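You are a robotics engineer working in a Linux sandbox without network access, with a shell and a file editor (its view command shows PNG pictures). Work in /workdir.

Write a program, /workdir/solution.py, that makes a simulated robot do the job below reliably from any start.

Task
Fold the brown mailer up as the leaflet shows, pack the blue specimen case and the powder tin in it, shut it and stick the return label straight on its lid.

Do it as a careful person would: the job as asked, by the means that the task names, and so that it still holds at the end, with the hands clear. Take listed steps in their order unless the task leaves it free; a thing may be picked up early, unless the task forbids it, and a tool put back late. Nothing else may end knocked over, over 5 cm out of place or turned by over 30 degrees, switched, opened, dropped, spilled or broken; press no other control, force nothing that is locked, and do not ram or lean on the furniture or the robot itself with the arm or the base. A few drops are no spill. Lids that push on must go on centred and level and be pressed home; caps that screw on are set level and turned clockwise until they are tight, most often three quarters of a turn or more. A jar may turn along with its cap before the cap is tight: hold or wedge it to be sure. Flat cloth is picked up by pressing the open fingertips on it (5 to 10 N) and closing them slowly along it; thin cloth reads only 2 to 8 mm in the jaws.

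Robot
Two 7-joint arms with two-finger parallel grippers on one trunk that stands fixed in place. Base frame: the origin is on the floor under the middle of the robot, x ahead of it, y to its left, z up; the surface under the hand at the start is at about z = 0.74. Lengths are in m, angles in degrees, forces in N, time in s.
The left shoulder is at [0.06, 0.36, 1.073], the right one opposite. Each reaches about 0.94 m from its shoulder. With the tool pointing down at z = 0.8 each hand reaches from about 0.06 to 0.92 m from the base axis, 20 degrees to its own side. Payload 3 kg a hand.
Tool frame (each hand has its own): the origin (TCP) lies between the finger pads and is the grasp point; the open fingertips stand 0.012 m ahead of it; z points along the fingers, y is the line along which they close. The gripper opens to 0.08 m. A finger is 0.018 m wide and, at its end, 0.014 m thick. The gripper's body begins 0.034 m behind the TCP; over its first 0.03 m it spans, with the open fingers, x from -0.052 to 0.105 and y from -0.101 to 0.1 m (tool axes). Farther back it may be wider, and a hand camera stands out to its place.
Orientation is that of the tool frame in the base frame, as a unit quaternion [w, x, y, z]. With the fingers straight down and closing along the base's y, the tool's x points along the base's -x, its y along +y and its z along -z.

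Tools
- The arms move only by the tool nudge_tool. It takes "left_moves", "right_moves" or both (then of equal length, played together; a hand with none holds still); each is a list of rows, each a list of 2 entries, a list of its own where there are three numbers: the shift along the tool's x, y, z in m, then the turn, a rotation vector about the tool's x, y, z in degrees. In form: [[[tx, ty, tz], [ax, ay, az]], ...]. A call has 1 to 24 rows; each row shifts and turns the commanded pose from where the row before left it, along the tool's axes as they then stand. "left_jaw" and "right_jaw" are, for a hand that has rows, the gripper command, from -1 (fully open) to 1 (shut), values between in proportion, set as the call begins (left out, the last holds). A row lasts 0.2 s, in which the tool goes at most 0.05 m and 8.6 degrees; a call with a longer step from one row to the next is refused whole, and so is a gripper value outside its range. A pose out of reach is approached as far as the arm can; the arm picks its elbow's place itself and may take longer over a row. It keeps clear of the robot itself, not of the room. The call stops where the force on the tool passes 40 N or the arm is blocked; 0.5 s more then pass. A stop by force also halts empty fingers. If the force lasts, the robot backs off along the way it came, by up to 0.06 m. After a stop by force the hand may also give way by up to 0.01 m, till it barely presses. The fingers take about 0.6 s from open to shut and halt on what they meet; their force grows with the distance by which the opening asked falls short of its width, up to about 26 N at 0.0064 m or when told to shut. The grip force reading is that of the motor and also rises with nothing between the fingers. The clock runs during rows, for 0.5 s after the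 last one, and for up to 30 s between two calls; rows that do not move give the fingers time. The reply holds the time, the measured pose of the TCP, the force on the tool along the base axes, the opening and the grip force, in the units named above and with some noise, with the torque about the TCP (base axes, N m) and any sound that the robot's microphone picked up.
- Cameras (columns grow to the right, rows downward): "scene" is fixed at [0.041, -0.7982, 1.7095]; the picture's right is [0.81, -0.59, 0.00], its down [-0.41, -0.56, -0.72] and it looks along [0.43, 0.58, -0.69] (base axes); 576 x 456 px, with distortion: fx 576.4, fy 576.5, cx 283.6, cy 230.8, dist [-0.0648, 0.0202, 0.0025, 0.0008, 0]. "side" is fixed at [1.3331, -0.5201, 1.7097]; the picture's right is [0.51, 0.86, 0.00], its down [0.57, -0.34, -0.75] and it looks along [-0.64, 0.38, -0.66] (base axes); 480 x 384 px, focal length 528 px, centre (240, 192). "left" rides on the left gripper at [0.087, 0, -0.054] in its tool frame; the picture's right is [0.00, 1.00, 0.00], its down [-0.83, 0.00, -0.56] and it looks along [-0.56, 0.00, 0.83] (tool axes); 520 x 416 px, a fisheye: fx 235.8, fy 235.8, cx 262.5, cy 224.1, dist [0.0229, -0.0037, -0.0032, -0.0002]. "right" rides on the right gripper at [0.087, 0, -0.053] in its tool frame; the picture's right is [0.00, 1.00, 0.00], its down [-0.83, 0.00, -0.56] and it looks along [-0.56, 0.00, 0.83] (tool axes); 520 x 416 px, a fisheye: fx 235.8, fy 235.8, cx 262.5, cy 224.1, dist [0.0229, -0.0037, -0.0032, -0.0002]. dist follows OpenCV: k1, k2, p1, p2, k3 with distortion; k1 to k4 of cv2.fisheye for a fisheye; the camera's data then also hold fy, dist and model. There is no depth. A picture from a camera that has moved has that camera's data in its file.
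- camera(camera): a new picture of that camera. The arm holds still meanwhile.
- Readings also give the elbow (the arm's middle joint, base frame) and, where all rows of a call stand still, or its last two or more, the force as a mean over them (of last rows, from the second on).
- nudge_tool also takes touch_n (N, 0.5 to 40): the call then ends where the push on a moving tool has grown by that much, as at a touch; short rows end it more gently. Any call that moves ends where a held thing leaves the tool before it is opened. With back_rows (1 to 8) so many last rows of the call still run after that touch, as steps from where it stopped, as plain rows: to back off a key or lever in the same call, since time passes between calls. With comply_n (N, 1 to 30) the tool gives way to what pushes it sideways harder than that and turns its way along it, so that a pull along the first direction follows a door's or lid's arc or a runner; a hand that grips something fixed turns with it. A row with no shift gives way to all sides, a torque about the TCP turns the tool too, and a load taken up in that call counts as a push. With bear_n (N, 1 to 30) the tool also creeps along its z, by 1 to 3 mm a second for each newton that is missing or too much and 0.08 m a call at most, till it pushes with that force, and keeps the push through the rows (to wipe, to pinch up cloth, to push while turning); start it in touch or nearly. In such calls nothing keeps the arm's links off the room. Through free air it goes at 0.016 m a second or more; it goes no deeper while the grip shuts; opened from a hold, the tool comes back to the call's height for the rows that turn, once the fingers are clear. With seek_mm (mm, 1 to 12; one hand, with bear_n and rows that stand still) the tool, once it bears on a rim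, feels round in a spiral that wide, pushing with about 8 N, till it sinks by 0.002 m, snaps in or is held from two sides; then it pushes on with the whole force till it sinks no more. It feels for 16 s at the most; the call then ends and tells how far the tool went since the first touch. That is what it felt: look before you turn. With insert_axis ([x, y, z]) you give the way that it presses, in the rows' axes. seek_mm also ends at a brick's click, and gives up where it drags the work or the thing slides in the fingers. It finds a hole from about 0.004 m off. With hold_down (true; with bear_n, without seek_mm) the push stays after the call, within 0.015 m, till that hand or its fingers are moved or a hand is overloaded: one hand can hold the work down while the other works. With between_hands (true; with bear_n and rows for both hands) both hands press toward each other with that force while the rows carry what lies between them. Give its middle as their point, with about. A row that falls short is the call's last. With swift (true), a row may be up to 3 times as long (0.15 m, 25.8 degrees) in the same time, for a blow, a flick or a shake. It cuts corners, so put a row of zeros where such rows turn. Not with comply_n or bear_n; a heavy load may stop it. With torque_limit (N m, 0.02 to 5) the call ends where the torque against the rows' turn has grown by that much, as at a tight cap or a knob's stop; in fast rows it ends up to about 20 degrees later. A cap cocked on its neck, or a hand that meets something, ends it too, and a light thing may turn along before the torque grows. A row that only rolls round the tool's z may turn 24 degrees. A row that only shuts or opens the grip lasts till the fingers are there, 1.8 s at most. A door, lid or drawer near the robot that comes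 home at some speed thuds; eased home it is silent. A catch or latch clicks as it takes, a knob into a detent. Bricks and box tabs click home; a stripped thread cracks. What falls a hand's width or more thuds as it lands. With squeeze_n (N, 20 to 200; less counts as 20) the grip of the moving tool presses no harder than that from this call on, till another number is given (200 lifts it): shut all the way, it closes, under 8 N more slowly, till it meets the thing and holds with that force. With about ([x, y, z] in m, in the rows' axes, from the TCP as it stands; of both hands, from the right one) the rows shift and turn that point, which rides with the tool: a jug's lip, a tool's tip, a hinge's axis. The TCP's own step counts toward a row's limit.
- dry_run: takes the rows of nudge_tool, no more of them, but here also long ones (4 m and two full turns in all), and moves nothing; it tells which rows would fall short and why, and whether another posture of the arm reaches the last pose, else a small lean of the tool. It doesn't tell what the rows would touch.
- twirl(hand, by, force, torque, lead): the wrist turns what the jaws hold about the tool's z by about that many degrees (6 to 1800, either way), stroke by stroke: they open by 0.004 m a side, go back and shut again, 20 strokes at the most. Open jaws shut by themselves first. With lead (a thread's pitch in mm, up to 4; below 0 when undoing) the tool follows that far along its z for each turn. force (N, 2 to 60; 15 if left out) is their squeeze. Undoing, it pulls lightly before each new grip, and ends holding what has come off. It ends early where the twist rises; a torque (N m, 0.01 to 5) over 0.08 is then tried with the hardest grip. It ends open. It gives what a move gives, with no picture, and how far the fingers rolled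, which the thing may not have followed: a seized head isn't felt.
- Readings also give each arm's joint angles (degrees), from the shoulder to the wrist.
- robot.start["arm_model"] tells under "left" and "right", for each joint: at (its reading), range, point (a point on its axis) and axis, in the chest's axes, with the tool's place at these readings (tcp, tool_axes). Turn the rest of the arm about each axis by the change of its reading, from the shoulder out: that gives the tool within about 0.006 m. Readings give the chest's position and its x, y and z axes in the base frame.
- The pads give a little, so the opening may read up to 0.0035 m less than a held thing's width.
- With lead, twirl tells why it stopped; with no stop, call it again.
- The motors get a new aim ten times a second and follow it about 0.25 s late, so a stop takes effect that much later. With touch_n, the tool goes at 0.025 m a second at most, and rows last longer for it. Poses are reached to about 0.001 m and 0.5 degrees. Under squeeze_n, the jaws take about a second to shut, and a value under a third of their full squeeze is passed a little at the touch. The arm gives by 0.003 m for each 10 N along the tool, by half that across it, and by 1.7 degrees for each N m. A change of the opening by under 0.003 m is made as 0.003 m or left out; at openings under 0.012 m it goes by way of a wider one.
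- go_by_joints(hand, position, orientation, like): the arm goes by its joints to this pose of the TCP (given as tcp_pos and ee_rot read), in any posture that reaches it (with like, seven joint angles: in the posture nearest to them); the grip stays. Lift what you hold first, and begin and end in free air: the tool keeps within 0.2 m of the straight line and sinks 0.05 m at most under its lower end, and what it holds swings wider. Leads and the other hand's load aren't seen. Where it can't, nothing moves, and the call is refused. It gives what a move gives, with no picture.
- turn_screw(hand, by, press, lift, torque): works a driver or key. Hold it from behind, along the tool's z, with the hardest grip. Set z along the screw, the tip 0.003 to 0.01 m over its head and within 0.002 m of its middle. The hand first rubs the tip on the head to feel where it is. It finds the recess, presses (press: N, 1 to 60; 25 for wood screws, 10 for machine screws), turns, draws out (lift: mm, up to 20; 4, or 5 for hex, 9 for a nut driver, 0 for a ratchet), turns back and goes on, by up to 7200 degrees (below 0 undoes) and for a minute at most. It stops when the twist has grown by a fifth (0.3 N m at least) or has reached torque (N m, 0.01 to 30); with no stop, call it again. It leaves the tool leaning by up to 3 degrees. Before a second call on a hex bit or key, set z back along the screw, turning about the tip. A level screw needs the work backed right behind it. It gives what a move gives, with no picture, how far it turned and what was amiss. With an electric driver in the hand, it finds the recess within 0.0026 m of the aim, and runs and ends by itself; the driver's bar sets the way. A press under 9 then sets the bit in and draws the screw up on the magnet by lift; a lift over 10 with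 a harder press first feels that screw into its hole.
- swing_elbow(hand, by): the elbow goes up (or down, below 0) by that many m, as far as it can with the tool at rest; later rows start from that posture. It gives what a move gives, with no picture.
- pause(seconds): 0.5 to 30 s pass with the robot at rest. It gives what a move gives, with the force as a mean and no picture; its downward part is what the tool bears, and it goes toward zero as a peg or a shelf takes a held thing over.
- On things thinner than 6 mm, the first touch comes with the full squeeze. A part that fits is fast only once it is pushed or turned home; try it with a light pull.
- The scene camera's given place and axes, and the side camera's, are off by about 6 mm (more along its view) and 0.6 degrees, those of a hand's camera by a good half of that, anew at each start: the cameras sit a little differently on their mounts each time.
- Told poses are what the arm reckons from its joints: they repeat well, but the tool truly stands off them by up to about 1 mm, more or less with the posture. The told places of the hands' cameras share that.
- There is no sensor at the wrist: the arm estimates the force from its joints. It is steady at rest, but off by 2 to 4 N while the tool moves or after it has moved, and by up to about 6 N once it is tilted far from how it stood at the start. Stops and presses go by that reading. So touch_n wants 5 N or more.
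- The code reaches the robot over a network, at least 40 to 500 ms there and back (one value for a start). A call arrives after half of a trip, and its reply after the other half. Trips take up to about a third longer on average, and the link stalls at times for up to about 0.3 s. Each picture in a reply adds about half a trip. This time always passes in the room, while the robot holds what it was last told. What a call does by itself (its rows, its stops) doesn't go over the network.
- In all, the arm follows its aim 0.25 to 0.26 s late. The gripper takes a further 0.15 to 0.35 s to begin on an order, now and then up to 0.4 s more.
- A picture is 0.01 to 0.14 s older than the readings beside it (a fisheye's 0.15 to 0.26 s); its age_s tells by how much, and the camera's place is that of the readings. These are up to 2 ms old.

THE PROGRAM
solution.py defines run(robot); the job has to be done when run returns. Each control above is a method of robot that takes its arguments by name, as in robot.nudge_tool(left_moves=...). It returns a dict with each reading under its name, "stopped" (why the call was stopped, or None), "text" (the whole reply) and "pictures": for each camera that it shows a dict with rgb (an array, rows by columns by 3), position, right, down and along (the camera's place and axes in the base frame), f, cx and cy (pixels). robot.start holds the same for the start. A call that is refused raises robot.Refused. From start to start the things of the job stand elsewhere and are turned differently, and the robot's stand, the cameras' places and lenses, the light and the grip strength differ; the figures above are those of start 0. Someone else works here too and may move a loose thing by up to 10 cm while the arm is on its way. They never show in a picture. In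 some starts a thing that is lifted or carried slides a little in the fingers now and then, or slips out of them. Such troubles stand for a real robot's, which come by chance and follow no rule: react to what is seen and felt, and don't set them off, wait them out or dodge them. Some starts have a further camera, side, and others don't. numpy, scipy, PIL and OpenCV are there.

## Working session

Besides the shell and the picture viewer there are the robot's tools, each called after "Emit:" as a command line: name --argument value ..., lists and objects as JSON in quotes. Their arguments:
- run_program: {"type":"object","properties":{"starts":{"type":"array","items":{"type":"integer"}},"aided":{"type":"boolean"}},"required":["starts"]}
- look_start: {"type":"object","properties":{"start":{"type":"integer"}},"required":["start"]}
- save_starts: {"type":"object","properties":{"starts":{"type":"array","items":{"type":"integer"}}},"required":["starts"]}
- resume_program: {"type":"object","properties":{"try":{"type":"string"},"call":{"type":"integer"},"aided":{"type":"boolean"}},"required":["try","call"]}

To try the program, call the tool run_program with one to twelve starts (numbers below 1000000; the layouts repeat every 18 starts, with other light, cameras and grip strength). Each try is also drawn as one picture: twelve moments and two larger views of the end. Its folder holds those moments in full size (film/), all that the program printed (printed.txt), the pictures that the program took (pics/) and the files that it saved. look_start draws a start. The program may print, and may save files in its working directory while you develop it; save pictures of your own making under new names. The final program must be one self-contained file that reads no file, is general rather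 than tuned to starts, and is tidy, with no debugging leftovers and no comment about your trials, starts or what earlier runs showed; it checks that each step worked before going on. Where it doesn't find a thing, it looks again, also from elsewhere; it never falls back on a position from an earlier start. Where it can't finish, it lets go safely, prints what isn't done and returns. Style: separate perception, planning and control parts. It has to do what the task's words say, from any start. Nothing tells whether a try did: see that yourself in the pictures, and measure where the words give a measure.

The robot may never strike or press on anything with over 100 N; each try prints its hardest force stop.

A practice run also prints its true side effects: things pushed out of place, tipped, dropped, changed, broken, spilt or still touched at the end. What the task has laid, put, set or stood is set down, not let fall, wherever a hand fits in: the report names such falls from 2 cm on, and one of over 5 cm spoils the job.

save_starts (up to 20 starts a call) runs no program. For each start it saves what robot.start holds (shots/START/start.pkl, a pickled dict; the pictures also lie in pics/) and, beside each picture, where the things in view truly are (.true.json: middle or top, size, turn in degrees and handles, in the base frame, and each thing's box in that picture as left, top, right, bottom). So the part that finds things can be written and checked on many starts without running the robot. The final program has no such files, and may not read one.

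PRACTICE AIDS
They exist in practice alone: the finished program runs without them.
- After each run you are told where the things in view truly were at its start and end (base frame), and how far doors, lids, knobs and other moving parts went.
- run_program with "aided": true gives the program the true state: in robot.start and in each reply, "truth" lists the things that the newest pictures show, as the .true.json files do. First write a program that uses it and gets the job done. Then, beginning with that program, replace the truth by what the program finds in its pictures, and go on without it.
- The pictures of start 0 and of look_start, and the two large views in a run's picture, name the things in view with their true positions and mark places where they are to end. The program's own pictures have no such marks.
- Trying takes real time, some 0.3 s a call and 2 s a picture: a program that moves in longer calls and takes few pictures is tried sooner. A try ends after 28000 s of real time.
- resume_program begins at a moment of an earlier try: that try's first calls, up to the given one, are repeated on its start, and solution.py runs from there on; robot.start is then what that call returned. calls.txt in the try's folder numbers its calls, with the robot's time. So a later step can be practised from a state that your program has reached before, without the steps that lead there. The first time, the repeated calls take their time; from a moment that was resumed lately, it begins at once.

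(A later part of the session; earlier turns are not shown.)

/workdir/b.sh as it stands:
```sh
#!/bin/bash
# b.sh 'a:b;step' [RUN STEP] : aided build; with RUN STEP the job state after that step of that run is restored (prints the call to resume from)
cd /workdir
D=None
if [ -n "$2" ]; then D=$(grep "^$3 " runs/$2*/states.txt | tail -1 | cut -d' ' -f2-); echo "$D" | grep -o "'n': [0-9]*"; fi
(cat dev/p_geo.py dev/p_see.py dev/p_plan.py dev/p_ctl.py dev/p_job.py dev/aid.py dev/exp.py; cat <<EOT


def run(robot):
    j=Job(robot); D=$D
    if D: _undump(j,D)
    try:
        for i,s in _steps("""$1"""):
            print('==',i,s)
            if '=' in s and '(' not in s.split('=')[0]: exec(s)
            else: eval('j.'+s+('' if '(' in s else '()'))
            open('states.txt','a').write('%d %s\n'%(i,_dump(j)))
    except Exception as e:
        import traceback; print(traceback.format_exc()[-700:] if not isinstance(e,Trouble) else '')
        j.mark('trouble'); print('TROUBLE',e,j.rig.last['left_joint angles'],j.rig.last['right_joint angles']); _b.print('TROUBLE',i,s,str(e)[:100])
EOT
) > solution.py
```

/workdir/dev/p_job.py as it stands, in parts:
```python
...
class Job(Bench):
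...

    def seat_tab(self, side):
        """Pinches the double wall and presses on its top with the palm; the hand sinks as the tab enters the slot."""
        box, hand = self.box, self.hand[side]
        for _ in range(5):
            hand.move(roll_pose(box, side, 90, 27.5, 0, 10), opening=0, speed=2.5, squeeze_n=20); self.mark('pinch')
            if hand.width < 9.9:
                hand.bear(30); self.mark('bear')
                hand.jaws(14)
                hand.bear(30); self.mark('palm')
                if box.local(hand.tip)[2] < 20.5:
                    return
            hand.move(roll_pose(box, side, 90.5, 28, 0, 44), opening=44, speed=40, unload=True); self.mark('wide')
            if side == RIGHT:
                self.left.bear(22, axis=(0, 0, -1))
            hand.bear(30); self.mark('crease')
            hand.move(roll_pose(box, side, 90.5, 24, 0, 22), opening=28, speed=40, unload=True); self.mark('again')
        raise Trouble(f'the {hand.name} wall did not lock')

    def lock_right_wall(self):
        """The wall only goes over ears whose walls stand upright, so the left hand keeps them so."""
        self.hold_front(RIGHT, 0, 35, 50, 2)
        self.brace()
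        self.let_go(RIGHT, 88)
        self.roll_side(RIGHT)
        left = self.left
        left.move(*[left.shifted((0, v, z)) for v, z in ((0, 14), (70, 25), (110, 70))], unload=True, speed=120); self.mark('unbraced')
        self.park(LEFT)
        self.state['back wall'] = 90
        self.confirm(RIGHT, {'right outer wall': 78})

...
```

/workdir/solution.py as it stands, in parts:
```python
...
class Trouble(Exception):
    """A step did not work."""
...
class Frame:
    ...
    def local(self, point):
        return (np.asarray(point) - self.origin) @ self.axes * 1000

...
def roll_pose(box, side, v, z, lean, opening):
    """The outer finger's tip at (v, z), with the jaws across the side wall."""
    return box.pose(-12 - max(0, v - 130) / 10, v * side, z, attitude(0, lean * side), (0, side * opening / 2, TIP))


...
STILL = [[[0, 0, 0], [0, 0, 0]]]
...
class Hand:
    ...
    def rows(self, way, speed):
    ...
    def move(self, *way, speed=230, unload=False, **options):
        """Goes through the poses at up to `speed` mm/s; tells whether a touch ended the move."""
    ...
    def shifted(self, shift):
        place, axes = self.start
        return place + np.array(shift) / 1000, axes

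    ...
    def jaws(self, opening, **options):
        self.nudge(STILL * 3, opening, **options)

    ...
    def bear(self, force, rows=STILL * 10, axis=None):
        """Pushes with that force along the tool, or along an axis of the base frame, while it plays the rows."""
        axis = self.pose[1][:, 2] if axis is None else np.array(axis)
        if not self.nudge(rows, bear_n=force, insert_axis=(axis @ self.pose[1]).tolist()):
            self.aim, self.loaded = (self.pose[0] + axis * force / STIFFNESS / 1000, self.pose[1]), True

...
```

```bash
cd /workdir && cat dev/aid.py; cat dev/rl.py; python3 dev/rl.py '050_start*' over,pinch,bear,palm 4 | cut -c1-110
```

```text
import pickle as _pk, time as _time, builtins as _b
_LOCAL=[False]
def print(*a):
    if _LOCAL[0]: _b.print(*a)
    else:
        with open('log.txt','a') as f: _b.print(*a,file=f)
def _names(T):
    return {t['name'].replace('brown mailer ','').replace('lid wing','wing').replace('tuck flap','flap'):t for t in T}
def _tstate(T):
    T=_names(T); S={k:t['now'] for k,t in T.items() if 'now' in t}
    m=T.get('brown mailer'); l=T.get('left outer wall'); r=T.get('right outer wall')
    if m: S.update(x=m['centre'][0]*1e3,y=m['centre'][1]*1e3,yaw=m['yaw']+90,tilt=m['tilt'])
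    if l and r:
        d=np.array(l['pivot'])-r['pivot']; c=(np.array(l['pivot'])+r['pivot'])*500; S.update(yaw=np.degrees(np.arctan2(-d[0],d[1])),x=(c[0]*2+S.get('x',c[0]))/3,y=(c[1]*2+S.get('y',c[1]))/3)
    return S,T
_short=lambda k:''.join(w[0] for w in k.split())
def _mark(self,tag,**kw):
    r=self.rig.robot
    if type(r).__name__=='Sim':
        r.report(tag)
        for k in VIEWS: r.shot(tag,**{**k,**kw})
    else:
        L=self.rig.last; S,T=_tstate(L.get('truth',[]))
        print('%-8s t%.0f c%d'%(tag,L['clock'],_N[0]),'%.0f %.0f %.1f'%tuple(S.get(k,0) for k in ('x','y','yaw')),'tilt',S.get('tilt'),' '.join('%s=%.0f'%(_short(k),a) for k,a in S.items() if k in PANELS and abs(a)>2.5),'F',*[np.round(h.force).astype(int) for h in (self.left,self.right)],'w %.1f %.1f'%(self.left.width,self.right.width),'z %.1f %.1f'%tuple(ROOM.local(h.tip)[2] for h in (self.left,self.right)),*['%s %s %s %s'%(k[-5:],np.round(self.box.local(T[k]['centre'])),T[k]['yaw'],T[k]['tilt']) for k in ('return label','blue specimen case','powder tin') if k in T and abs(self.box.local(T[k]['centre'])[1])<130])
        if tag in JT: print('    J',*[np.round(L[h+'_joint angles']).astype(int) for h in ('left','right')])
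JT=('grip','hold','trouble')
_K=[0]; _N=[0]
def _seen(self,tag,views,guess,q):
    S,T=_tstate(self.rig.last.get('truth',[])); _K[0]+=1
    if type(self.rig.robot).__name__!='Sim':
        _pk.dump(dict(tag=tag,views=[(v.picture,v.pose,v.side,v.mount.copy()) for v in views],guess=guess,state=dict(self.state),truth=S,things=T,site=self.site and (self.site.x,self.site.y)),open('look%02d.pkl'%_K[0],'wb'))
    if guess is not None:
        print(' SEEN %d %s q=%.2f'%(_K[0],tag,q),'err %.1f %.1f %.1f'%tuple(self.state[k]-S.get(k,self.state[k]) for k in ('x','y','yaw')),' '.join('%s=%.0f/%.0f'%(_short(k),a,S.get(k,-99)) for k,a in self.state.items() if k in PANELS and a))
        if tag=='survey': print('  mounts',[np.round(h.mount,1).tolist() for h in (self.left,self.right)])
    elif tag in self.things and self.things[tag]:
        t=[t for k,t in T.items() if k.endswith(tag)]; f=self.things[tag]
        if t: print(' SEEN %d %s err %.1f %.1f yaw %.0f/%.0f'%(_K[0],tag,f.x-t[0]['centre'][0]*1e3,f.y-t[0]['centre'][1]*1e3,f.yaw,t[0]['yaw']))
    elif tag.startswith('near'): l=self.things[tag[5:]]; print(' SEEN %d %s'%(_K[0],tag),q and np.round([q.x-l.x,q.y-l.y,q.yaw-l.yaw],1))
    else: print(' SEEN %d %s'%(_K[0],tag),q)
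VIEWS=[]
Bench.mark=_mark; Bench.seen=_seen
Bench.do=lambda j,i:j.attempt(*j.steps()[i-1][1:])
Bench.once=lambda j,i:(lambda s:s[1](*s[2:]))(j.steps()[i-1])
_vi=View.__init__
def _vi2(self,picture,pose,*a): _vi(self,picture,pose,*a); self.pose=pose
View.__init__=_vi2
_call=Rig.call
def _call2(self,tool,**k):
    _N[0]+=1; q0=[self.last.get(h+'_joint angles') for h in ('left','right')]; r=_call(self,tool,**k)
    if not _LOCAL[0] and tool!='camera':
        with open('moves.pkl','ab') as f: _pk.dump(dict(n=_N[0],tool=tool,k=k,q0=q0,r={a:b for a,b in r.items() if a not in ('pictures','truth')}),f)
    for l in r['text'].split('\n'):
        if l.strip() and not l.startswith(('left_','right_','left joints','right joints','taken','clock','chest','stopped','picture','Picture')): print('   *',tool[:5],l[:170])
    if r['stopped'] and 'as much as' not in r['stopped']: print('   STOP',r['stopped'][:170])
    return r
Rig.call=_call2
ALL=['survey']+['do(%d)'%i for i in range(1,13)]
def _steps(txt):
    out=[]
    for s in txt.split(';'):
        if re.fullmatch(r'\d*:\d*',s): a,b=s.split(':'); out+=list(enumerate(ALL))[int(a or 0):int(b or 99)]
        else: out.append((-1,s))
    return out
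def _dump(j):
    f=lambda a:a and (round(a.x,1),round(a.y,1),round(float(a.yaw),1))
    return repr(dict(state={k:round(float(v),1) for k,v in j.state.items()},things={k:f(v) for k,v in j.things.items()},site=f(j.site),edge=f(getattr(j,"edge",None)),mounts=[np.round(h.mount,2).tolist() for h in (j.left,j.right)],loaded=[h.loaded for h in (j.left,j.right)],n=_N[0])).replace('np.float64','').replace('np.int64','')
def _undump(j,D):
    j.state.update(D['state']); j.things={k:Frame(*v) for k,v in D['things'].items()}; j.site=Frame(*D['site']); j.edge=Frame(*D['edge']); _N[0]=D['n']
    for h,m,l in zip((j.left,j.right),D['mounts'],D['loaded']): h.mount[:]=m; h.loaded=l
import sys,re,glob
for f in sorted(glob.glob('runs/%s/log.txt'%sys.argv[1])):
    print('##',f); n=0
    for l in open(f):
        t=l.split()[0] if l.strip() else ''
        if t in('half','over'): n=0
        if t in sys.argv[2].split(',') and n<int(sys.argv[3]):
            n+=1; d=dict(re.findall(r'(\w+)=(-?\d+)',l)); F=re.search(r' F (.*z \S+ \S+)',l)[1]
            print('  %-6s %s'%(t,l.split()[2]),' '.join('%s=%s'%(k,d[k]) for k in 'fw bw row rwt riw rfe rbe low lwt liw'.split() if k in d),re.sub(' +',' ',F))
        if 'click' in l and n<int(sys.argv[3]): print('     click')
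## runs/050_start0/log.txt
  over   c222 row=90 rwt=50 riw=12 rfe=90 rbe=90 [-3 4 23] [ 0 -7 4] w 44.2 55.4 z 69.9 68.6
  pinch  c227 fw=88 row=90 rwt=70 riw=110 rfe=90 rbe=90 [-3 2 22] [ 2 -3 2] w 43.9 9.4 z 69.9 26.4
     click
  palm   c230 fw=87 row=90 rwt=90 riw=89 rfe=90 rbe=90 [ 2 3 21] [-6 -1 30] w 43.4 14.6 z 69.9 19.3
  over   c261 fw=89 row=90 rwt=91 riw=89 rfe=89 low=90 lwt=51 liw=12 [0 3 3] [ 0 -2 11] w 54.9 2.9 z 67.7 43.0
  pinch  c266 fw=88 row=90 rwt=91 riw=89 rfe=89 rbe=89 low=90 lwt=70 liw=110 [-2 1 2] [ 1 0 11] w 9.4 2.9 z 25
     click
  palm   c269 fw=88 row=90 rwt=91 riw=89 rfe=89 rbe=89 low=90 lwt=90 liw=89 [-5 4 30] [ 2 0 10] w 14.6 2.9 z 1
## runs/050_start1/log.txt
  over   c222 row=90 rwt=22 riw=46 rfe=90 rbe=90 [ 2 3 22] [2 0 1] w 43.9 55.4 z 68.9 67.2
  pinch  c227 fw=83 row=90 rwt=58 riw=121 rfe=90 rbe=90 [ 2 5 22] [ 0 0 -2] w 43.6 8.9 z 68.8 25.2
  palm   c230 fw=82 row=89 rwt=73 riw=100 rfe=89 rbe=89 [3 2 5] [-9 -3 30] w 44.9 15.2 z 70.6 21.3
  pinch  c233 fw=82 row=90 rwt=62 riw=118 rfe=90 rbe=90 [2 3 6] [-1 -1 0] w 44.9 9.2 z 70.6 27.5
  over   c298 row=90 rwt=40 riw=70 rfe=90 rbe=90 [ 3 5 25] [1 0 0] w 43.6 54.8 z 70.0 67.8
  pinch  c303 fw=86 row=90 rwt=60 riw=120 rfe=90 rbe=90 [ 3 6 25] [ 2 4 -3] w 43.6 8.9 z 69.9 26.9
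  palm   c306 fw=85 row=90 rwt=70 riw=106 rfe=90 rbe=90 [ 4 3 23] [-8 -2 29] w 43.9 14.2 z 70.1 21.6
  pinch  c309 fw=86 row=90 rwt=62 riw=117 rfe=90 rbe=90 [ 3 4 24] [-1 0 -1] w 43.6 9.2 z 70.1 26.9
  over   c374 row=90 rwt=40 riw=70 rfe=90 rbe=90 [ 2 5 24] [-1 -1 2] w 43.6 55.4 z 70.0 67.1
  pinch  c379 fw=85 row=90 rwt=60 riw=120 rfe=90 rbe=90 [ 2 6 24] [ 0 4 -3] w 43.6 8.9 z 70.0 25.0
  palm   c382 fw=85 row=90 rwt=71 riw=104 rfe=90 rbe=90 [ 4 4 22] [-9 -1 30] w 43.9 14.2 z 70.1 21.4
  pinch  c385 fw=85 row=90 rwt=62 riw=118 rfe=90 rbe=90 [ 3 3 24] [0 2 0] w 43.9 8.9 z 70.1 26.8
  over   c450 row=89 rwt=40 riw=70 rfe=89 rbe=89 [ 3 3 21] [ 1 0 -1] w 43.9 55.1 z 69.9 67.3
  pinch  c455 fw=86 row=90 rwt=60 riw=120 rfe=90 rbe=90 [ 3 6 19] [ 0 3 -3] w 43.9 8.9 z 69.0 26.5
  palm   c458 fw=85 row=90 rwt=70 riw=106 rfe=90 rbe=90 [ 3 2 19] [-8 -2 30] w 44.2 14.2 z 69.7 21.4
  pinch  c461 fw=86 row=90 rwt=62 riw=118 rfe=90 rbe=90 [ 3 3 21] [ 1 0 -1] w 43.9 9.2 z 69.6 26.9
## runs/050_start11/log.txt
  over   c223 row=90 rwt=22 riw=47 rfe=89 rbe=89 [ 3 0 22] [ 0 -1 1] w 44.1 54.9 z 70.1 67.0
  pinch  c228 fw=86 row=90 rwt=58 riw=122 rfe=90 rbe=90 [ 4 0 22] [-1 2 -3] w 43.7 8.8 z 70.0 25.9
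  palm   c231 fw=85 row=90 rwt=70 riw=105 rfe=90 rbe=90 [ 5 -1 20] [-11 -6 31] w 44.1 14.0 z 69.8 21.6
  pinch  c234 fw=86 row=90 rwt=62 riw=118 rfe=90 rbe=90 [ 4 -1 19] [-1 3 -3] w 44.1 9.1 z 68.8 26.4
  over   c274 fw=89 row=90 rwt=94 riw=86 rfe=89 low=90 lwt=51 liw=12 [1 1 2] [0 2 7] w 54.9 2.8 z 68.1 42.8
  pinch  c279 fw=89 row=90 rwt=94 riw=86 rfe=89 rbe=89 low=90 lwt=71 liw=109 [ 1 2 -2] [-2 -1 8] w 9.5 2.8 z 2
     click
  palm   c282 fw=88 row=90 rwt=94 riw=86 rfe=89 rbe=89 low=90 lwt=91 liw=89 [-9 4 30] [1 2 6] w 14.3 2.8 z 19.
## runs/050_start13/log.txt
  over   c245 row=90 rwt=24 riw=44 rfe=90 rbe=90 [-1 3 24] [ 0 -1 2] w 44.1 54.9 z 69.1 67.5
  pinch  c250 fw=84 row=90 rwt=58 riw=121 rfe=90 rbe=90 [ 0 4 24] [ 0 -1 -3] w 43.9 8.9 z 69.1 25.1
  palm   c253 fw=81 row=89 rwt=78 riw=92 rfe=90 rbe=89 [-1 3 2] [-6 -2 30] w 44.6 19.2 z 70.0 21.0
  pinch  c256 fw=81 row=90 rwt=65 riw=114 rfe=90 rbe=90 [-1 3 3] [-2 -2 0] w 44.8 9.1 z 70.0 27.6
  over   c321 row=90 rwt=41 riw=71 rfe=90 rbe=90 [-2 4 26] [-2 0 0] w 44.1 55.7 z 69.0 67.4
  pinch  c326 fw=87 row=90 rwt=61 riw=118 rfe=90 rbe=90 [-2 6 27] [ 0 2 -3] w 44.1 8.9 z 69.0 26.5
  palm   c329 fw=86 row=90 rwt=70 riw=106 rfe=90 rbe=90 [-1 4 25] [-8 -4 29] w 44.1 14.1 z 69.0 21.7
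  pinch  c332 fw=87 row=90 rwt=65 riw=115 rfe=90 rbe=90 [-1 5 26] [-1 -1 -1] w 44.1 9.1 z 69.0 27.6
  over   c386 row=90 rwt=88 riw=91 rfe=89 rbe=89 [-2 2 19] [-1 0 1] w 44.1 55.7 z 68.8 67.8
  pinch  c391 fw=89 row=90 rwt=88 riw=93 rfe=89 rbe=89 [-4 5 19] [ 1 6 -5] w 44.3 9.5 z 67.9 27.5
  palm   c394 fw=89 row=90 rwt=90 riw=90 rfe=90 rbe=90 [-1 2 16] [-10 -4 30] w 44.1 14.4 z 68.8 19.7
  over   c425 fw=89 row=90 rwt=89 riw=90 rfe=89 low=90 lwt=49 liw=12 [0 5 1] [-1 0 9] w 54.9 2.9 z 68.9 42.9
  pinch  c430 fw=88 row=90 rwt=89 riw=90 rfe=89 rbe=89 low=90 lwt=70 liw=110 [-2 2 -1] [-2 -1 9] w 9.3 2.9 z 2
     click
  palm   c433 fw=88 row=90 rwt=89 riw=90 rfe=89 rbe=89 low=90 lwt=90 liw=89 [-8 4 30] [1 0 9] w 14.4 2.9 z 19.
## runs/050_start6/log.txt
  over   c223 row=90 rwt=20 riw=48 rfe=90 rbe=90 [ 0 -1 24] [ 0 -1 1] w 43.7 55.1 z 69.9 66.7
  pinch  c228 fw=85 row=90 rwt=58 riw=121 rfe=90 rbe=90 [ 1 -1 24] [-3 2 -1] w 43.4 9.1 z 69.9 24.5
  palm   c231 fw=84 row=90 rwt=71 riw=105 rfe=90 rbe=90 [ 1 -1 23] [-9 -4 30] w 43.7 14.0 z 70.0 21.4
  pinch  c234 fw=84 row=90 rwt=61 riw=119 rfe=90 rbe=90 [ 1 0 25] [-2 -2 0] w 43.7 9.1 z 69.6 26.7
  over   c370 row=90 rwt=42 riw=71 rfe=90 rbe=90 [ 2 0 24] [0 0 0] w 43.7 55.1 z 70.3 68.2
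  pinch  c375 fw=84 row=90 rwt=62 riw=118 rfe=90 rbe=90 [ 1 3 22] [-3 4 -4] w 43.9 9.1 z 69.5 26.1
  palm   c378 fw=83 row=90 rwt=73 riw=100 rfe=90 rbe=90 [ 0 -2 4] [-6 -4 29] w 45.0 15.6 z 71.2 21.2
  pinch  c381 fw=83 row=90 rwt=66 riw=114 rfe=90 rbe=90 [ 0 -1 5] [-2 -1 0] w 45.0 9.4 z 71.0 27.2
## runs/050_start7/log.txt
  over   c223 row=90 rwt=23 riw=44 rfe=90 rbe=90 [ 4 5 23] [-1 -3 0] w 43.9 54.9 z 69.8 67.2
  pinch  c228 fw=86 row=90 rwt=58 riw=121 rfe=90 rbe=90 [ 5 6 23] [ 0 5 -3] w 43.7 8.8 z 69.6 25.7
  palm   c231 fw=86 row=90 rwt=71 riw=105 rfe=90 rbe=90 [ 5 5 21] [-7 -2 28] w 44.0 13.9 z 69.8 21.5
  pinch  c234 fw=86 row=90 rwt=61 riw=118 rfe=90 rbe=90 [ 4 5 22] [-2 4 0] w 44.0 9.0 z 69.6 27.3
  over   c299 row=88 rwt=40 riw=70 rfe=89 rbe=89 [ 6 4 23] [ 0 -4 -1] w 43.9 55.1 z 69.5 67.6
  pinch  c305 fw=85 row=90 rwt=59 riw=121 rfe=90 rbe=90 [3 3 5] [-1 3 -2] w 45.2 9.0 z 70.0 26.5
  palm   c308 fw=85 row=90 rwt=70 riw=105 rfe=90 rbe=90 [3 3 5] [-10 -2 30] w 45.1 13.9 z 70.1 21.8
  pinch  c311 fw=85 row=90 rwt=61 riw=119 rfe=90 rbe=90 [3 6 6] [-1 -2 1] w 44.9 9.0 z 70.0 26.8
  over   c376 row=90 rwt=40 riw=70 rfe=90 rbe=90 [ 3 5 22] [ 0 -4 2] w 44.0 55.1 z 68.4 67.3
  pinch  c381 fw=86 row=90 rwt=60 riw=120 rfe=90 rbe=90 [ 2 6 21] [-1 4 -2] w 43.9 9.0 z 67.7 26.4
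  palm   c384 fw=85 row=90 rwt=70 riw=106 rfe=90 rbe=90 [ 3 4 20] [-10 -3 30] w 44.2 14.1 z 68.2 21.6
  pinch  c387 fw=85 row=90 rwt=62 riw=118 rfe=90 rbe=90 [ 2 5 22] [0 2 0] w 44.2 9.0 z 68.2 26.8
  over   c452 row=90 rwt=41 riw=70 rfe=89 rbe=89 [ 2 6 21] [-1 -4 0] w 44.2 55.1 z 68.6 67.7
  pinch  c457 fw=86 row=90 rwt=59 riw=120 rfe=90 rbe=90 [ 3 6 19] [-1 3 -2] w 43.9 9.0 z 68.0 26.4
  palm   c460 fw=85 row=90 rwt=72 riw=103 rfe=89 rbe=90 [ 3 4 18] [-9 -1 31] w 44.4 13.9 z 68.5 21.6
  pinch  c463 fw=85 row=90 rwt=63 riw=117 rfe=90 rbe=90 [ 2 5 18] [-2 0 -1] w 44.4 9.2 z 67.9 27.5
```

```bash
cd /workdir && python3 - <<'EOF'
s=open('dev/p_job.py').read()
a=s.index("    def seat_tab"); b=s.index("    def lock_right_wall")
new='''    def seat_tab(self, side):
        """Pinches the double wall and presses on its top with the palm; the hand sinks as the tab enters the slot."""
        box, hand = self.box, self.hand[side]
        for _ in range(4):
            hand.move(roll_pose(box, side, 90, 27.5, 0, 10), opening=0, speed=2.5, squeeze_n=20); self.mark('pinch')
            if hand.width < 9.9:
                hand.bear(30); self.mark('bear')
                hand.jaws(14)
                for shift in (0, 4, 4, -8):
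                    hand.bear(30, hand.rows([hand.shifted(box.axes @ (0, shift * side, 0))], 3)[0] + STILL * 9); self.mark('palm')
                    if box.local(hand.tip)[2] < 20.5:
                        return
            hand.jaws(22)
            hand.move(roll_pose(box, side, 90, 24, 0, 10), speed=40, unload=True); self.mark('again')
        raise Trouble(f'the {hand.name} wall did not lock')

'''
open('dev/p_job.py','w').write(s[:a]+new+s[b:])
EOF
./b.sh 'state.update(x=463.5,y=-45.8,yaw=0.8);seat_tab(-1)' 050_start7 5; grep -n "state.update(x=463" solution.py | head; python3 -m py_compile solution.py
```

```text
'n': 199
1446:        for i,s in _steps("""state.update(x=463.5,y=-45.8,yaw=0.8);seat_tab(-1)"""):
```

Emit:
resume_program --try "050_start7" --call 227 --aided true

```text
start 7: the program ran to its end; ended at 561 s after 36 calls; force stops 0; side effects: parcel left front ear is still touched; parcel left back ear is still touched; parcel right inner is still touched; picture: runs/052_start7/film.png
truly, at the start (base frame, m): brown mailer middle [0.57, -0.049, 0.741], turned -91.0 degrees; blue specimen case middle [0.552, 0.262, 0.749], turned -121.0 degrees; brown mailer inside top [0.574, -0.049, 0.743], turned -91.0 degrees; powder tin middle [0.689, 0.281, 0.749], turned -68.0 degrees; return label middle [0.618, -0.381, 0.816], turned -107.0 degrees; brown mailer right front ear middle [0.487, -0.155, 0.741], turned to -0.0 degrees (shut 90.0, open 0.0); brown mailer right wall top middle [0.567, -0.204, 0.741], turned to -0.0 degrees (shut 90.0, open 0.0); brown mailer right outer wall middle [0.568, -0.169, 0.741], turned to -0.0 degrees (shut 90.0, open 0.0); brown mailer right inner wall middle [0.566, -0.238, 0.741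], turned to -0.0 degrees (shut 90.0, open 0.0); brown mailer front wall middle [0.488, -0.047, 0.741], turned to 0.0 degrees (shut 90.0, open 0.0); brown mailer right back ear middle [0.65, -0.158, 0.741], turned to 0.0 degrees (shut 90.0, open 0.0); brown mailer back wall middle [0.653, -0.051, 0.741], turned to -0.0 degrees (shut 90.0, open 0.0); brown mailer left inner wall middle [0.574, 0.14, 0.741], turned to -0.0 degrees (shut 90.0, open 0.0); label feeder middle [0.659, -0.394, 0.777], turned -107.0 degrees; brown mailer right lid wing middle [0.732, -0.153, 0.741], turned to 0.0 degrees (shut 90.0, open 0.0); brown mailer left wall top middle [0.574, 0.106, 0.741], turned to -0.0 degrees (shut 90.0, open 0.0)
truly, at the end (base frame, m): brown mailer middle [0.468, -0.047, 0.742], turned -88.0 degrees; blue specimen case middle [0.552, 0.262, 0.749], turned -121.0 degrees; brown mailer inside top [0.472, -0.047, 0.743], turned -88.0 degrees; powder tin middle [0.689, 0.281, 0.749], turned -68.0 degrees; return label middle [0.618, -0.381, 0.816], turned -107.0 degrees; brown mailer right front ear middle [0.439, -0.133, 0.773], turned to 89.4 degrees (shut 90.0, open 0.0); brown mailer right outer wall middle [0.47, -0.135, 0.773], turned to 89.4 degrees (shut 90.0, open 0.0); brown mailer right inner wall middle [0.47, -0.124, 0.777], turned to 107.1 degrees (shut 90.0, open 0.0); brown mailer right wall top middle [0.47, -0.132, 0.806], turned to 63.3 degrees (shut 90.0, open 0.0); brown mailer left front ear middle [0.434, 0.041, 0.773], turned to 80.4 degrees (shut 90.0, open 0.0); brown mailer right back ear middle [0.5, -0.131, 0.772], turned to 89.4 degrees (shut 90.0, open 0.0); brown mailer left back ear middle [0.495, 0.041, 0.772], turned to 84.7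 degrees (shut 90.0, open 0.0); brown mailer left lid wing middle [0.518, 0.055, 0.854], turned to 3.9 degrees (shut 90.0, open 0.0); brown mailer left outer wall middle [0.464, 0.073, 0.742], turned to 0.6 degrees (shut 90.0, open 0.0); brown mailer left wall top middle [0.463, 0.108, 0.742], turned to -0.4 degrees (shut 90.0, open 0.0); brown mailer front wall middle [0.414, -0.048, 0.773], turned to 86.1 degrees (shut 90.0, open 0.0)
truly, parts that move: brown mailer right front ear turns from 90 (shut) to 0 (open) degrees: -0 at the start, -4 to 151.9 on the way, 89.4 at the end; brown mailer right wall top turns from 90 (shut) to 0 (open) degrees: -0 at the start, -0 to 71.2 on the way, 63.3 at the end; brown mailer right outer wall turns from 90 (shut) to 0 (open) degrees: -0 at the start, -3.6 to 90.4 on the way, 89.4 at the end; brown mailer right inner wall turns from 90 (shut) to 0 (open) degrees: -0 at the start, -0 to 126.4 on the way, 107.1 at the end; brown mailer front wall turns from 90 (shut) to 0 (open) degrees: 0 at the start, -48.1 to 137.7 on the way, 86.1 at the end; brown mailer right back ear turns from 90 (shut) to 0 (open) degrees: 0 at the start, 0 to 155.6 on the way, 89.4 at the end; brown mailer back wall turns from 90 (shut) to 0 (open) degrees: -0 at the start, -0 to 130.8 on the way, 88.4 at the end; brown mailer left inner wall turns from 90 (shut) to 0 (open) degrees: -0 at the start, -0 to 0.9 on the way, 0.4 at the end
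TROUBLE -1 seat_tab(-1) the right wall did not lock
```

```bash
cd /workdir && python3 dev/rl.py '052_start7' pinch,bear,palm,again 30; grep -c . runs/052_start7/log.txt; grep "\*" runs/052_start7/log.txt | cut -c1-170 | head -12
```

```text
## runs/052_start7/log.txt
  pinch  c200 fw=86 row=90 rwt=58 riw=121 rfe=90 rbe=90 [ 5 6 23] [-1 4 -2] w 43.7 8.8 z 69.8 25.8
  bear   c201 fw=86 row=90 rwt=61 riw=119 rfe=90 rbe=90 [ 6 5 21] [-9 -4 31] w 43.7 9.0 z 70.0 22.8
  palm   c203 fw=86 row=90 rwt=70 riw=105 rfe=90 rbe=90 [ 5 5 21] [-8 -2 30] w 44.0 13.9 z 70.0 21.5
  palm   c204 fw=86 row=90 rwt=71 riw=105 rfe=89 rbe=89 [ 4 5 21] [-10 6 29] w 44.0 14.5 z 70.0 21.7
  palm   c205 fw=86 row=90 rwt=70 riw=105 rfe=89 rbe=89 [ 4 4 21] [-9 16 30] w 44.0 14.6 z 70.0 21.7
  palm   c206 fw=86 row=90 rwt=70 riw=105 rfe=90 rbe=90 [ 5 5 21] [-9 -2 30] w 44.0 13.9 z 70.0 21.6
  again  c208 fw=86 row=90 rwt=64 riw=108 rfe=89 rbe=89 [ 4 6 22] [0 2 0] w 43.9 22.4 z 69.9 25.3
  pinch  c209 fw=86 row=90 rwt=63 riw=116 rfe=90 rbe=90 [ 4 6 22] [0 4 0] w 44.0 9.2 z 69.9 26.6
  bear   c210 fw=86 row=90 rwt=65 riw=115 rfe=90 rbe=90 [ 6 5 20] [-7 -4 30] w 44.0 9.2 z 69.7 22.5
  palm   c212 fw=86 row=90 rwt=70 riw=106 rfe=90 rbe=90 [ 5 5 20] [-10 0 30] w 44.0 14.1 z 69.7 21.6
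  palm   c213 fw=86 row=90 rwt=70 riw=106 rfe=89 rbe=89 [ 4 4 20] [-9 8 29] w 44.0 14.5 z 69.7 21.6
  palm   c214 fw=86 row=90 rwt=70 riw=106 rfe=89 rbe=89 [ 5 4 20] [-8 17 30] w 44.0 14.8 z 69.7 21.6
  palm   c215 fw=86 row=90 rwt=71 riw=105 rfe=90 rbe=90 [ 5 5 20] [-8 0 30] w 44.0 14.1 z 69.7 21.5
  again  c217 fw=86 row=89 rwt=64 riw=106 rfe=89 rbe=89 [ 4 5 21] [0 3 1] w 44.0 22.4 z 69.6 25.4
  pinch  c218 fw=86 row=90 rwt=62 riw=117 rfe=90 rbe=90 [ 4 7 21] [-4 0 1] w 44.0 9.2 z 69.5 27.4
  bear   c219 fw=86 row=90 rwt=64 riw=116 rfe=90 rbe=90 [ 5 5 20] [-9 -6 32] w 44.0 9.2 z 69.8 22.4
  palm   c221 fw=86 row=90 rwt=70 riw=106 rfe=90 rbe=90 [ 5 5 20] [-9 -1 30] w 44.0 14.1 z 69.8 21.6
  palm   c222 fw=86 row=90 rwt=70 riw=106 rfe=89 rbe=89 [ 4 4 20] [-10 8 29] w 44.0 14.5 z 69.8 21.7
  palm   c223 fw=86 row=90 rwt=70 riw=106 rfe=89 rbe=89 [ 4 4 20] [-9 16 30] w 44.0 14.6 z 69.8 21.7
  palm   c224 fw=86 row=90 rwt=70 riw=106 rfe=90 rbe=90 [ 4 4 20] [-9 -1 30] w 44.0 14.1 z 69.8 21.5
  again  c226 fw=86 row=89 rwt=64 riw=107 rfe=89 rbe=89 [ 4 4 21] [-1 3 1] w 43.9 22.4 z 69.7 25.8
  pinch  c227 fw=86 row=90 rwt=61 riw=118 rfe=90 rbe=90 [ 4 5 20] [-2 -1 1] w 44.0 9.2 z 69.6 27.4
  bear   c228 fw=86 row=90 rwt=63 riw=117 rfe=90 rbe=90 [ 4 4 20] [-10 -6 31] w 44.0 9.2 z 69.7 22.5
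  palm   c230 fw=86 row=90 rwt=70 riw=106 rfe=90 rbe=90 [ 4 4 20] [-7 -2 30] w 44.0 14.1 z 69.7 21.4
  palm   c231 fw=86 row=90 rwt=70 riw=106 rfe=89 rbe=89 [ 4 3 20] [-9 6 32] w 44.0 14.5 z 69.7 21.7
  palm   c232 fw=86 row=90 rwt=70 riw=106 rfe=89 rbe=89 [ 4 3 20] [-8 17 30] w 44.0 14.6 z 69.7 21.7
  palm   c233 fw=86 row=90 rwt=70 riw=106 rfe=90 rbe=90 [ 4 3 20] [-7 -1 30] w 44.0 14.1 z 69.7 21.6
  again  c235 fw=86 row=89 rwt=63 riw=107 rfe=89 rbe=89 [ 4 4 21] [0 2 0] w 44.0 22.8 z 69.7 25.4
33
```

```bash
cd /workdir
python3 - <<'EOF'
s=open('dev/p_job.py').read()
a=s.index("    def seat_tab"); b=s.index("    def lock_right_wall")
new='''    def seat_tab(self, side):
        """Pinches the double wall and presses on its top with the palm; the hand sinks as the tab enters the slot."""
        box, hand = self.box, self.hand[side]
        for opening in (0, 9.5, 10, 9.1, 10.5, 0):
            hand.move(roll_pose(box, side, 90, 27.5, 0, 10), opening=opening, speed=2.5, squeeze_n=20); self.mark('pinch')
            if hand.width < 11:
                hand.bear(30); self.mark('bear')
                hand.jaws(14)
                hand.bear(30); self.mark('palm')
                if box.local(hand.tip)[2] < 20.5:
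                    return
            hand.jaws(22)
            hand.move(roll_pose(box, side, 90, 24, 0, 10), speed=40, unload=True); self.mark('again')
        raise Trouble(f'the {hand.name} wall did not lock')

'''
open('dev/p_job.py','w').write(s[:a]+new+s[b:])
EOF
./b.sh 'state.update(x=463.5,y=-45.8,yaw=0.8);seat_tab(-1)' 050_start7 5; python3 -m py_compile solution.py
```

```text
'n': 199
```

Emit:
resume_program --try "050_start7" --call 227 --aided true

```text
start 7: the program ran to its end; ended at 506 s after 22 calls; force stops 0; side effects: parcel left front ear is still touched; parcel left back ear is still touched; parcel right roll is still touched; picture: runs/053_start7/film.png
truly, at the start (base frame, m): brown mailer middle [0.57, -0.049, 0.741], turned -91.0 degrees; blue specimen case middle [0.552, 0.262, 0.749], turned -121.0 degrees; brown mailer inside top [0.574, -0.049, 0.743], turned -91.0 degrees; powder tin middle [0.689, 0.281, 0.749], turned -68.0 degrees; return label middle [0.618, -0.381, 0.816], turned -107.0 degrees; brown mailer right front ear middle [0.487, -0.155, 0.741], turned to -0.0 degrees (shut 90.0, open 0.0); brown mailer right wall top middle [0.567, -0.204, 0.741], turned to -0.0 degrees (shut 90.0, open 0.0); brown mailer right outer wall middle [0.568, -0.169, 0.741], turned to -0.0 degrees (shut 90.0, open 0.0); brown mailer right inner wall middle [0.566, -0.238, 0.741], turned to -0.0 degrees (shut 90.0, open 0.0); brown mailer front wall middle [0.488, -0.047, 0.741], turned to 0.0 degrees (shut 90.0, open 0.0); brown mailer right back ear middle [0.65, -0.158, 0.741], turned to 0.0 degrees (shut 90.0, open 0.0); brown mailer back wall middle [0.653, -0.051, 0.741], turned to -0.0 degrees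 (shut 90.0, open 0.0); brown mailer left inner wall middle [0.574, 0.14, 0.741], turned to -0.0 degrees (shut 90.0, open 0.0); label feeder middle [0.659, -0.394, 0.777], turned -107.0 degrees; brown mailer right lid wing middle [0.732, -0.153, 0.741], turned to 0.0 degrees (shut 90.0, open 0.0); brown mailer left wall top middle [0.574, 0.106, 0.741], turned to -0.0 degrees (shut 90.0, open 0.0)
truly, at the end (base frame, m): brown mailer middle [0.467, -0.046, 0.741], turned -89.0 degrees; blue specimen case middle [0.552, 0.262, 0.749], turned -121.0 degrees; brown mailer inside top [0.471, -0.046, 0.743], turned -89.0 degrees; powder tin middle [0.689, 0.281, 0.749], turned -68.0 degrees; return label middle [0.618, -0.381, 0.816], turned -107.0 degrees; brown mailer right inner wall middle [0.468, -0.127, 0.774], turned to 90.1 degrees (shut 90.0, open 0.0); brown mailer right outer wall middle [0.468, -0.134, 0.773], turned to 90.4 degrees (shut 90.0, open 0.0); brown mailer right front ear middle [0.437, -0.132, 0.773], turned to 90.2 degrees (shut 90.0, open 0.0); brown mailer right wall top middle [0.468, -0.131, 0.804], turned to 89.6 degrees (shut 90.0, open 0.0); brown mailer left front ear middle [0.434, 0.041, 0.773], turned to 82.4 degrees (shut 90.0, open 0.0); brown mailer left back ear middle [0.495, 0.041, 0.772], turned to 84.6 degrees (shut 90.0, open 0.0); brown mailer left lid wing middle [0.518, 0.055, 0.854], turned to 3.9 degrees (shut 90.0, open 0.0); brown mailer left outer wall middle [0.464, 0.074, 0.742], turned to 0.4 degrees (shut 90.0, open 0.0); brown mailer front wall middle [0.413, -0.047, 0.773], turned to 86.6 degrees (shut 90.0, open 0.0); brown mailer left wall top middle [0.464, 0.108, 0.742], turned to -0.4 degrees (shut 90.0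, open 0.0); brown mailer back wall middle [0.519, -0.045, 0.773], turned to 88.5 degrees (shut 90.0, open 0.0)
truly, parts that move: brown mailer right front ear turns from 90 (shut) to 0 (open) degrees: -0 at the start, -0 to 90.2 on the way, 90.2 at the end; brown mailer right wall top turns from 90 (shut) to 0 (open) degrees: -0 at the start, -0 to 90.6 on the way, 89.6 at the end; brown mailer right outer wall turns from 90 (shut) to 0 (open) degrees: -0 at the start, -0 to 90.4 on the way, 90.4 at the end; brown mailer right inner wall turns from 90 (shut) to 0 (open) degrees: -0 at the start, -0 to 126.4 on the way, 90.1 at the end; brown mailer front wall turns from 90 (shut) to 0 (open) degrees: 0 at the start, 0 to 86.6 on the way, 86.6 at the end; brown mailer right back ear turns from 90 (shut) to 0 (open) degrees: 0 at the start, 0 to 0 on the way, 0 at the end; brown mailer back wall turns from 90 (shut) to 0 (open) degrees: -0 at the start, -0 to 88.6 on the way, 88.5 at the end; brown mailer left inner wall turns from 90 (shut) to 0 (open) degrees: -0 at the start, -0 to -0 on the way, -0 at the end
```

```bash
cd /workdir && python3 dev/rl.py '053_start7' pinch,bear,palm,again 30
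```

```text
## runs/053_start7/log.txt
  pinch  c200 fw=86 row=90 rwt=58 riw=121 rfe=90 [ 5 6 23] [-1 4 -2] w 43.7 8.8 z 69.8 25.8
  bear   c201 fw=86 row=90 rwt=61 riw=119 rfe=90 [ 6 5 21] [-9 -4 31] w 43.7 9.0 z 70.0 22.8
  palm   c203 fw=86 bw=89 row=90 rwt=70 riw=105 rfe=90 [ 5 5 21] [-8 -2 30] w 44.0 13.9 z 70.0 21.5
  again  c205 fw=86 row=90 rwt=61 riw=112 rfe=90 [ 4 6 22] [ 1 3 -1] w 43.9 22.4 z 69.9 25.9
  pinch  c206 fw=86 row=90 rwt=61 riw=119 rfe=90 [ 4 5 22] [ 1 3 -1] w 43.9 9.4 z 70.0 26.9
  bear   c207 fw=86 row=90 rwt=70 riw=109 rfe=90 [ 5 4 21] [-8 -4 29] w 44.0 10.5 z 70.0 21.7
  palm   c209 fw=86 bw=88 row=90 rwt=71 riw=105 rfe=90 [ 6 4 21] [-10 -1 30] w 44.0 13.8 z 70.0 21.5
  again  c211 fw=86 row=90 rwt=62 riw=108 rfe=89 [ 4 4 22] [ 0 3 -1] w 43.9 22.1 z 69.9 26.8
  pinch  c212 fw=86 row=90 rwt=62 riw=118 rfe=90 [ 4 4 22] [1 2 0] w 43.9 9.2 z 69.7 27.0
  bear   c213 fw=86 row=90 rwt=70 riw=107 rfe=90 [ 5 4 21] [-8 -1 29] w 44.2 11.6 z 69.8 21.7
  palm   c215 fw=86 bw=89 row=90 rwt=71 riw=105 rfe=90 [ 4 3 20] [-8 -2 28] w 44.0 14.3 z 69.8 21.5
  again  c217 fw=86 row=89 rwt=64 riw=107 rfe=89 [ 4 4 21] [-1 1 -1] w 43.9 22.8 z 69.7 25.1
  pinch  c218 fw=86 row=90 rwt=62 riw=117 rfe=90 [ 4 4 21] [-1 1 1] w 43.9 9.4 z 69.7 27.9
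     click
  bear   c219 fw=86 bw=88 row=90 rwt=91 riw=89 rfe=89 [ 5 3 20] [-8 -2 32] w 43.5 10.9 z 69.7 19.4
  palm   c221 fw=87 bw=88 row=90 rwt=90 riw=90 rfe=90 [ 6 3 19] [-9 -6 30] w 43.2 13.6 z 69.7 19.5
```

```bash
cd /workdir && sed -i 's/for opening in (0, 9.5, 10, 9.1, 10.5, 0):/for opening in (0, 9.1, 9.4, 8.8, 9.1, 0):/' dev/p_job.py && ./b.sh ':' && python3 -m py_compile solution.py
```

```text
(no output)
```

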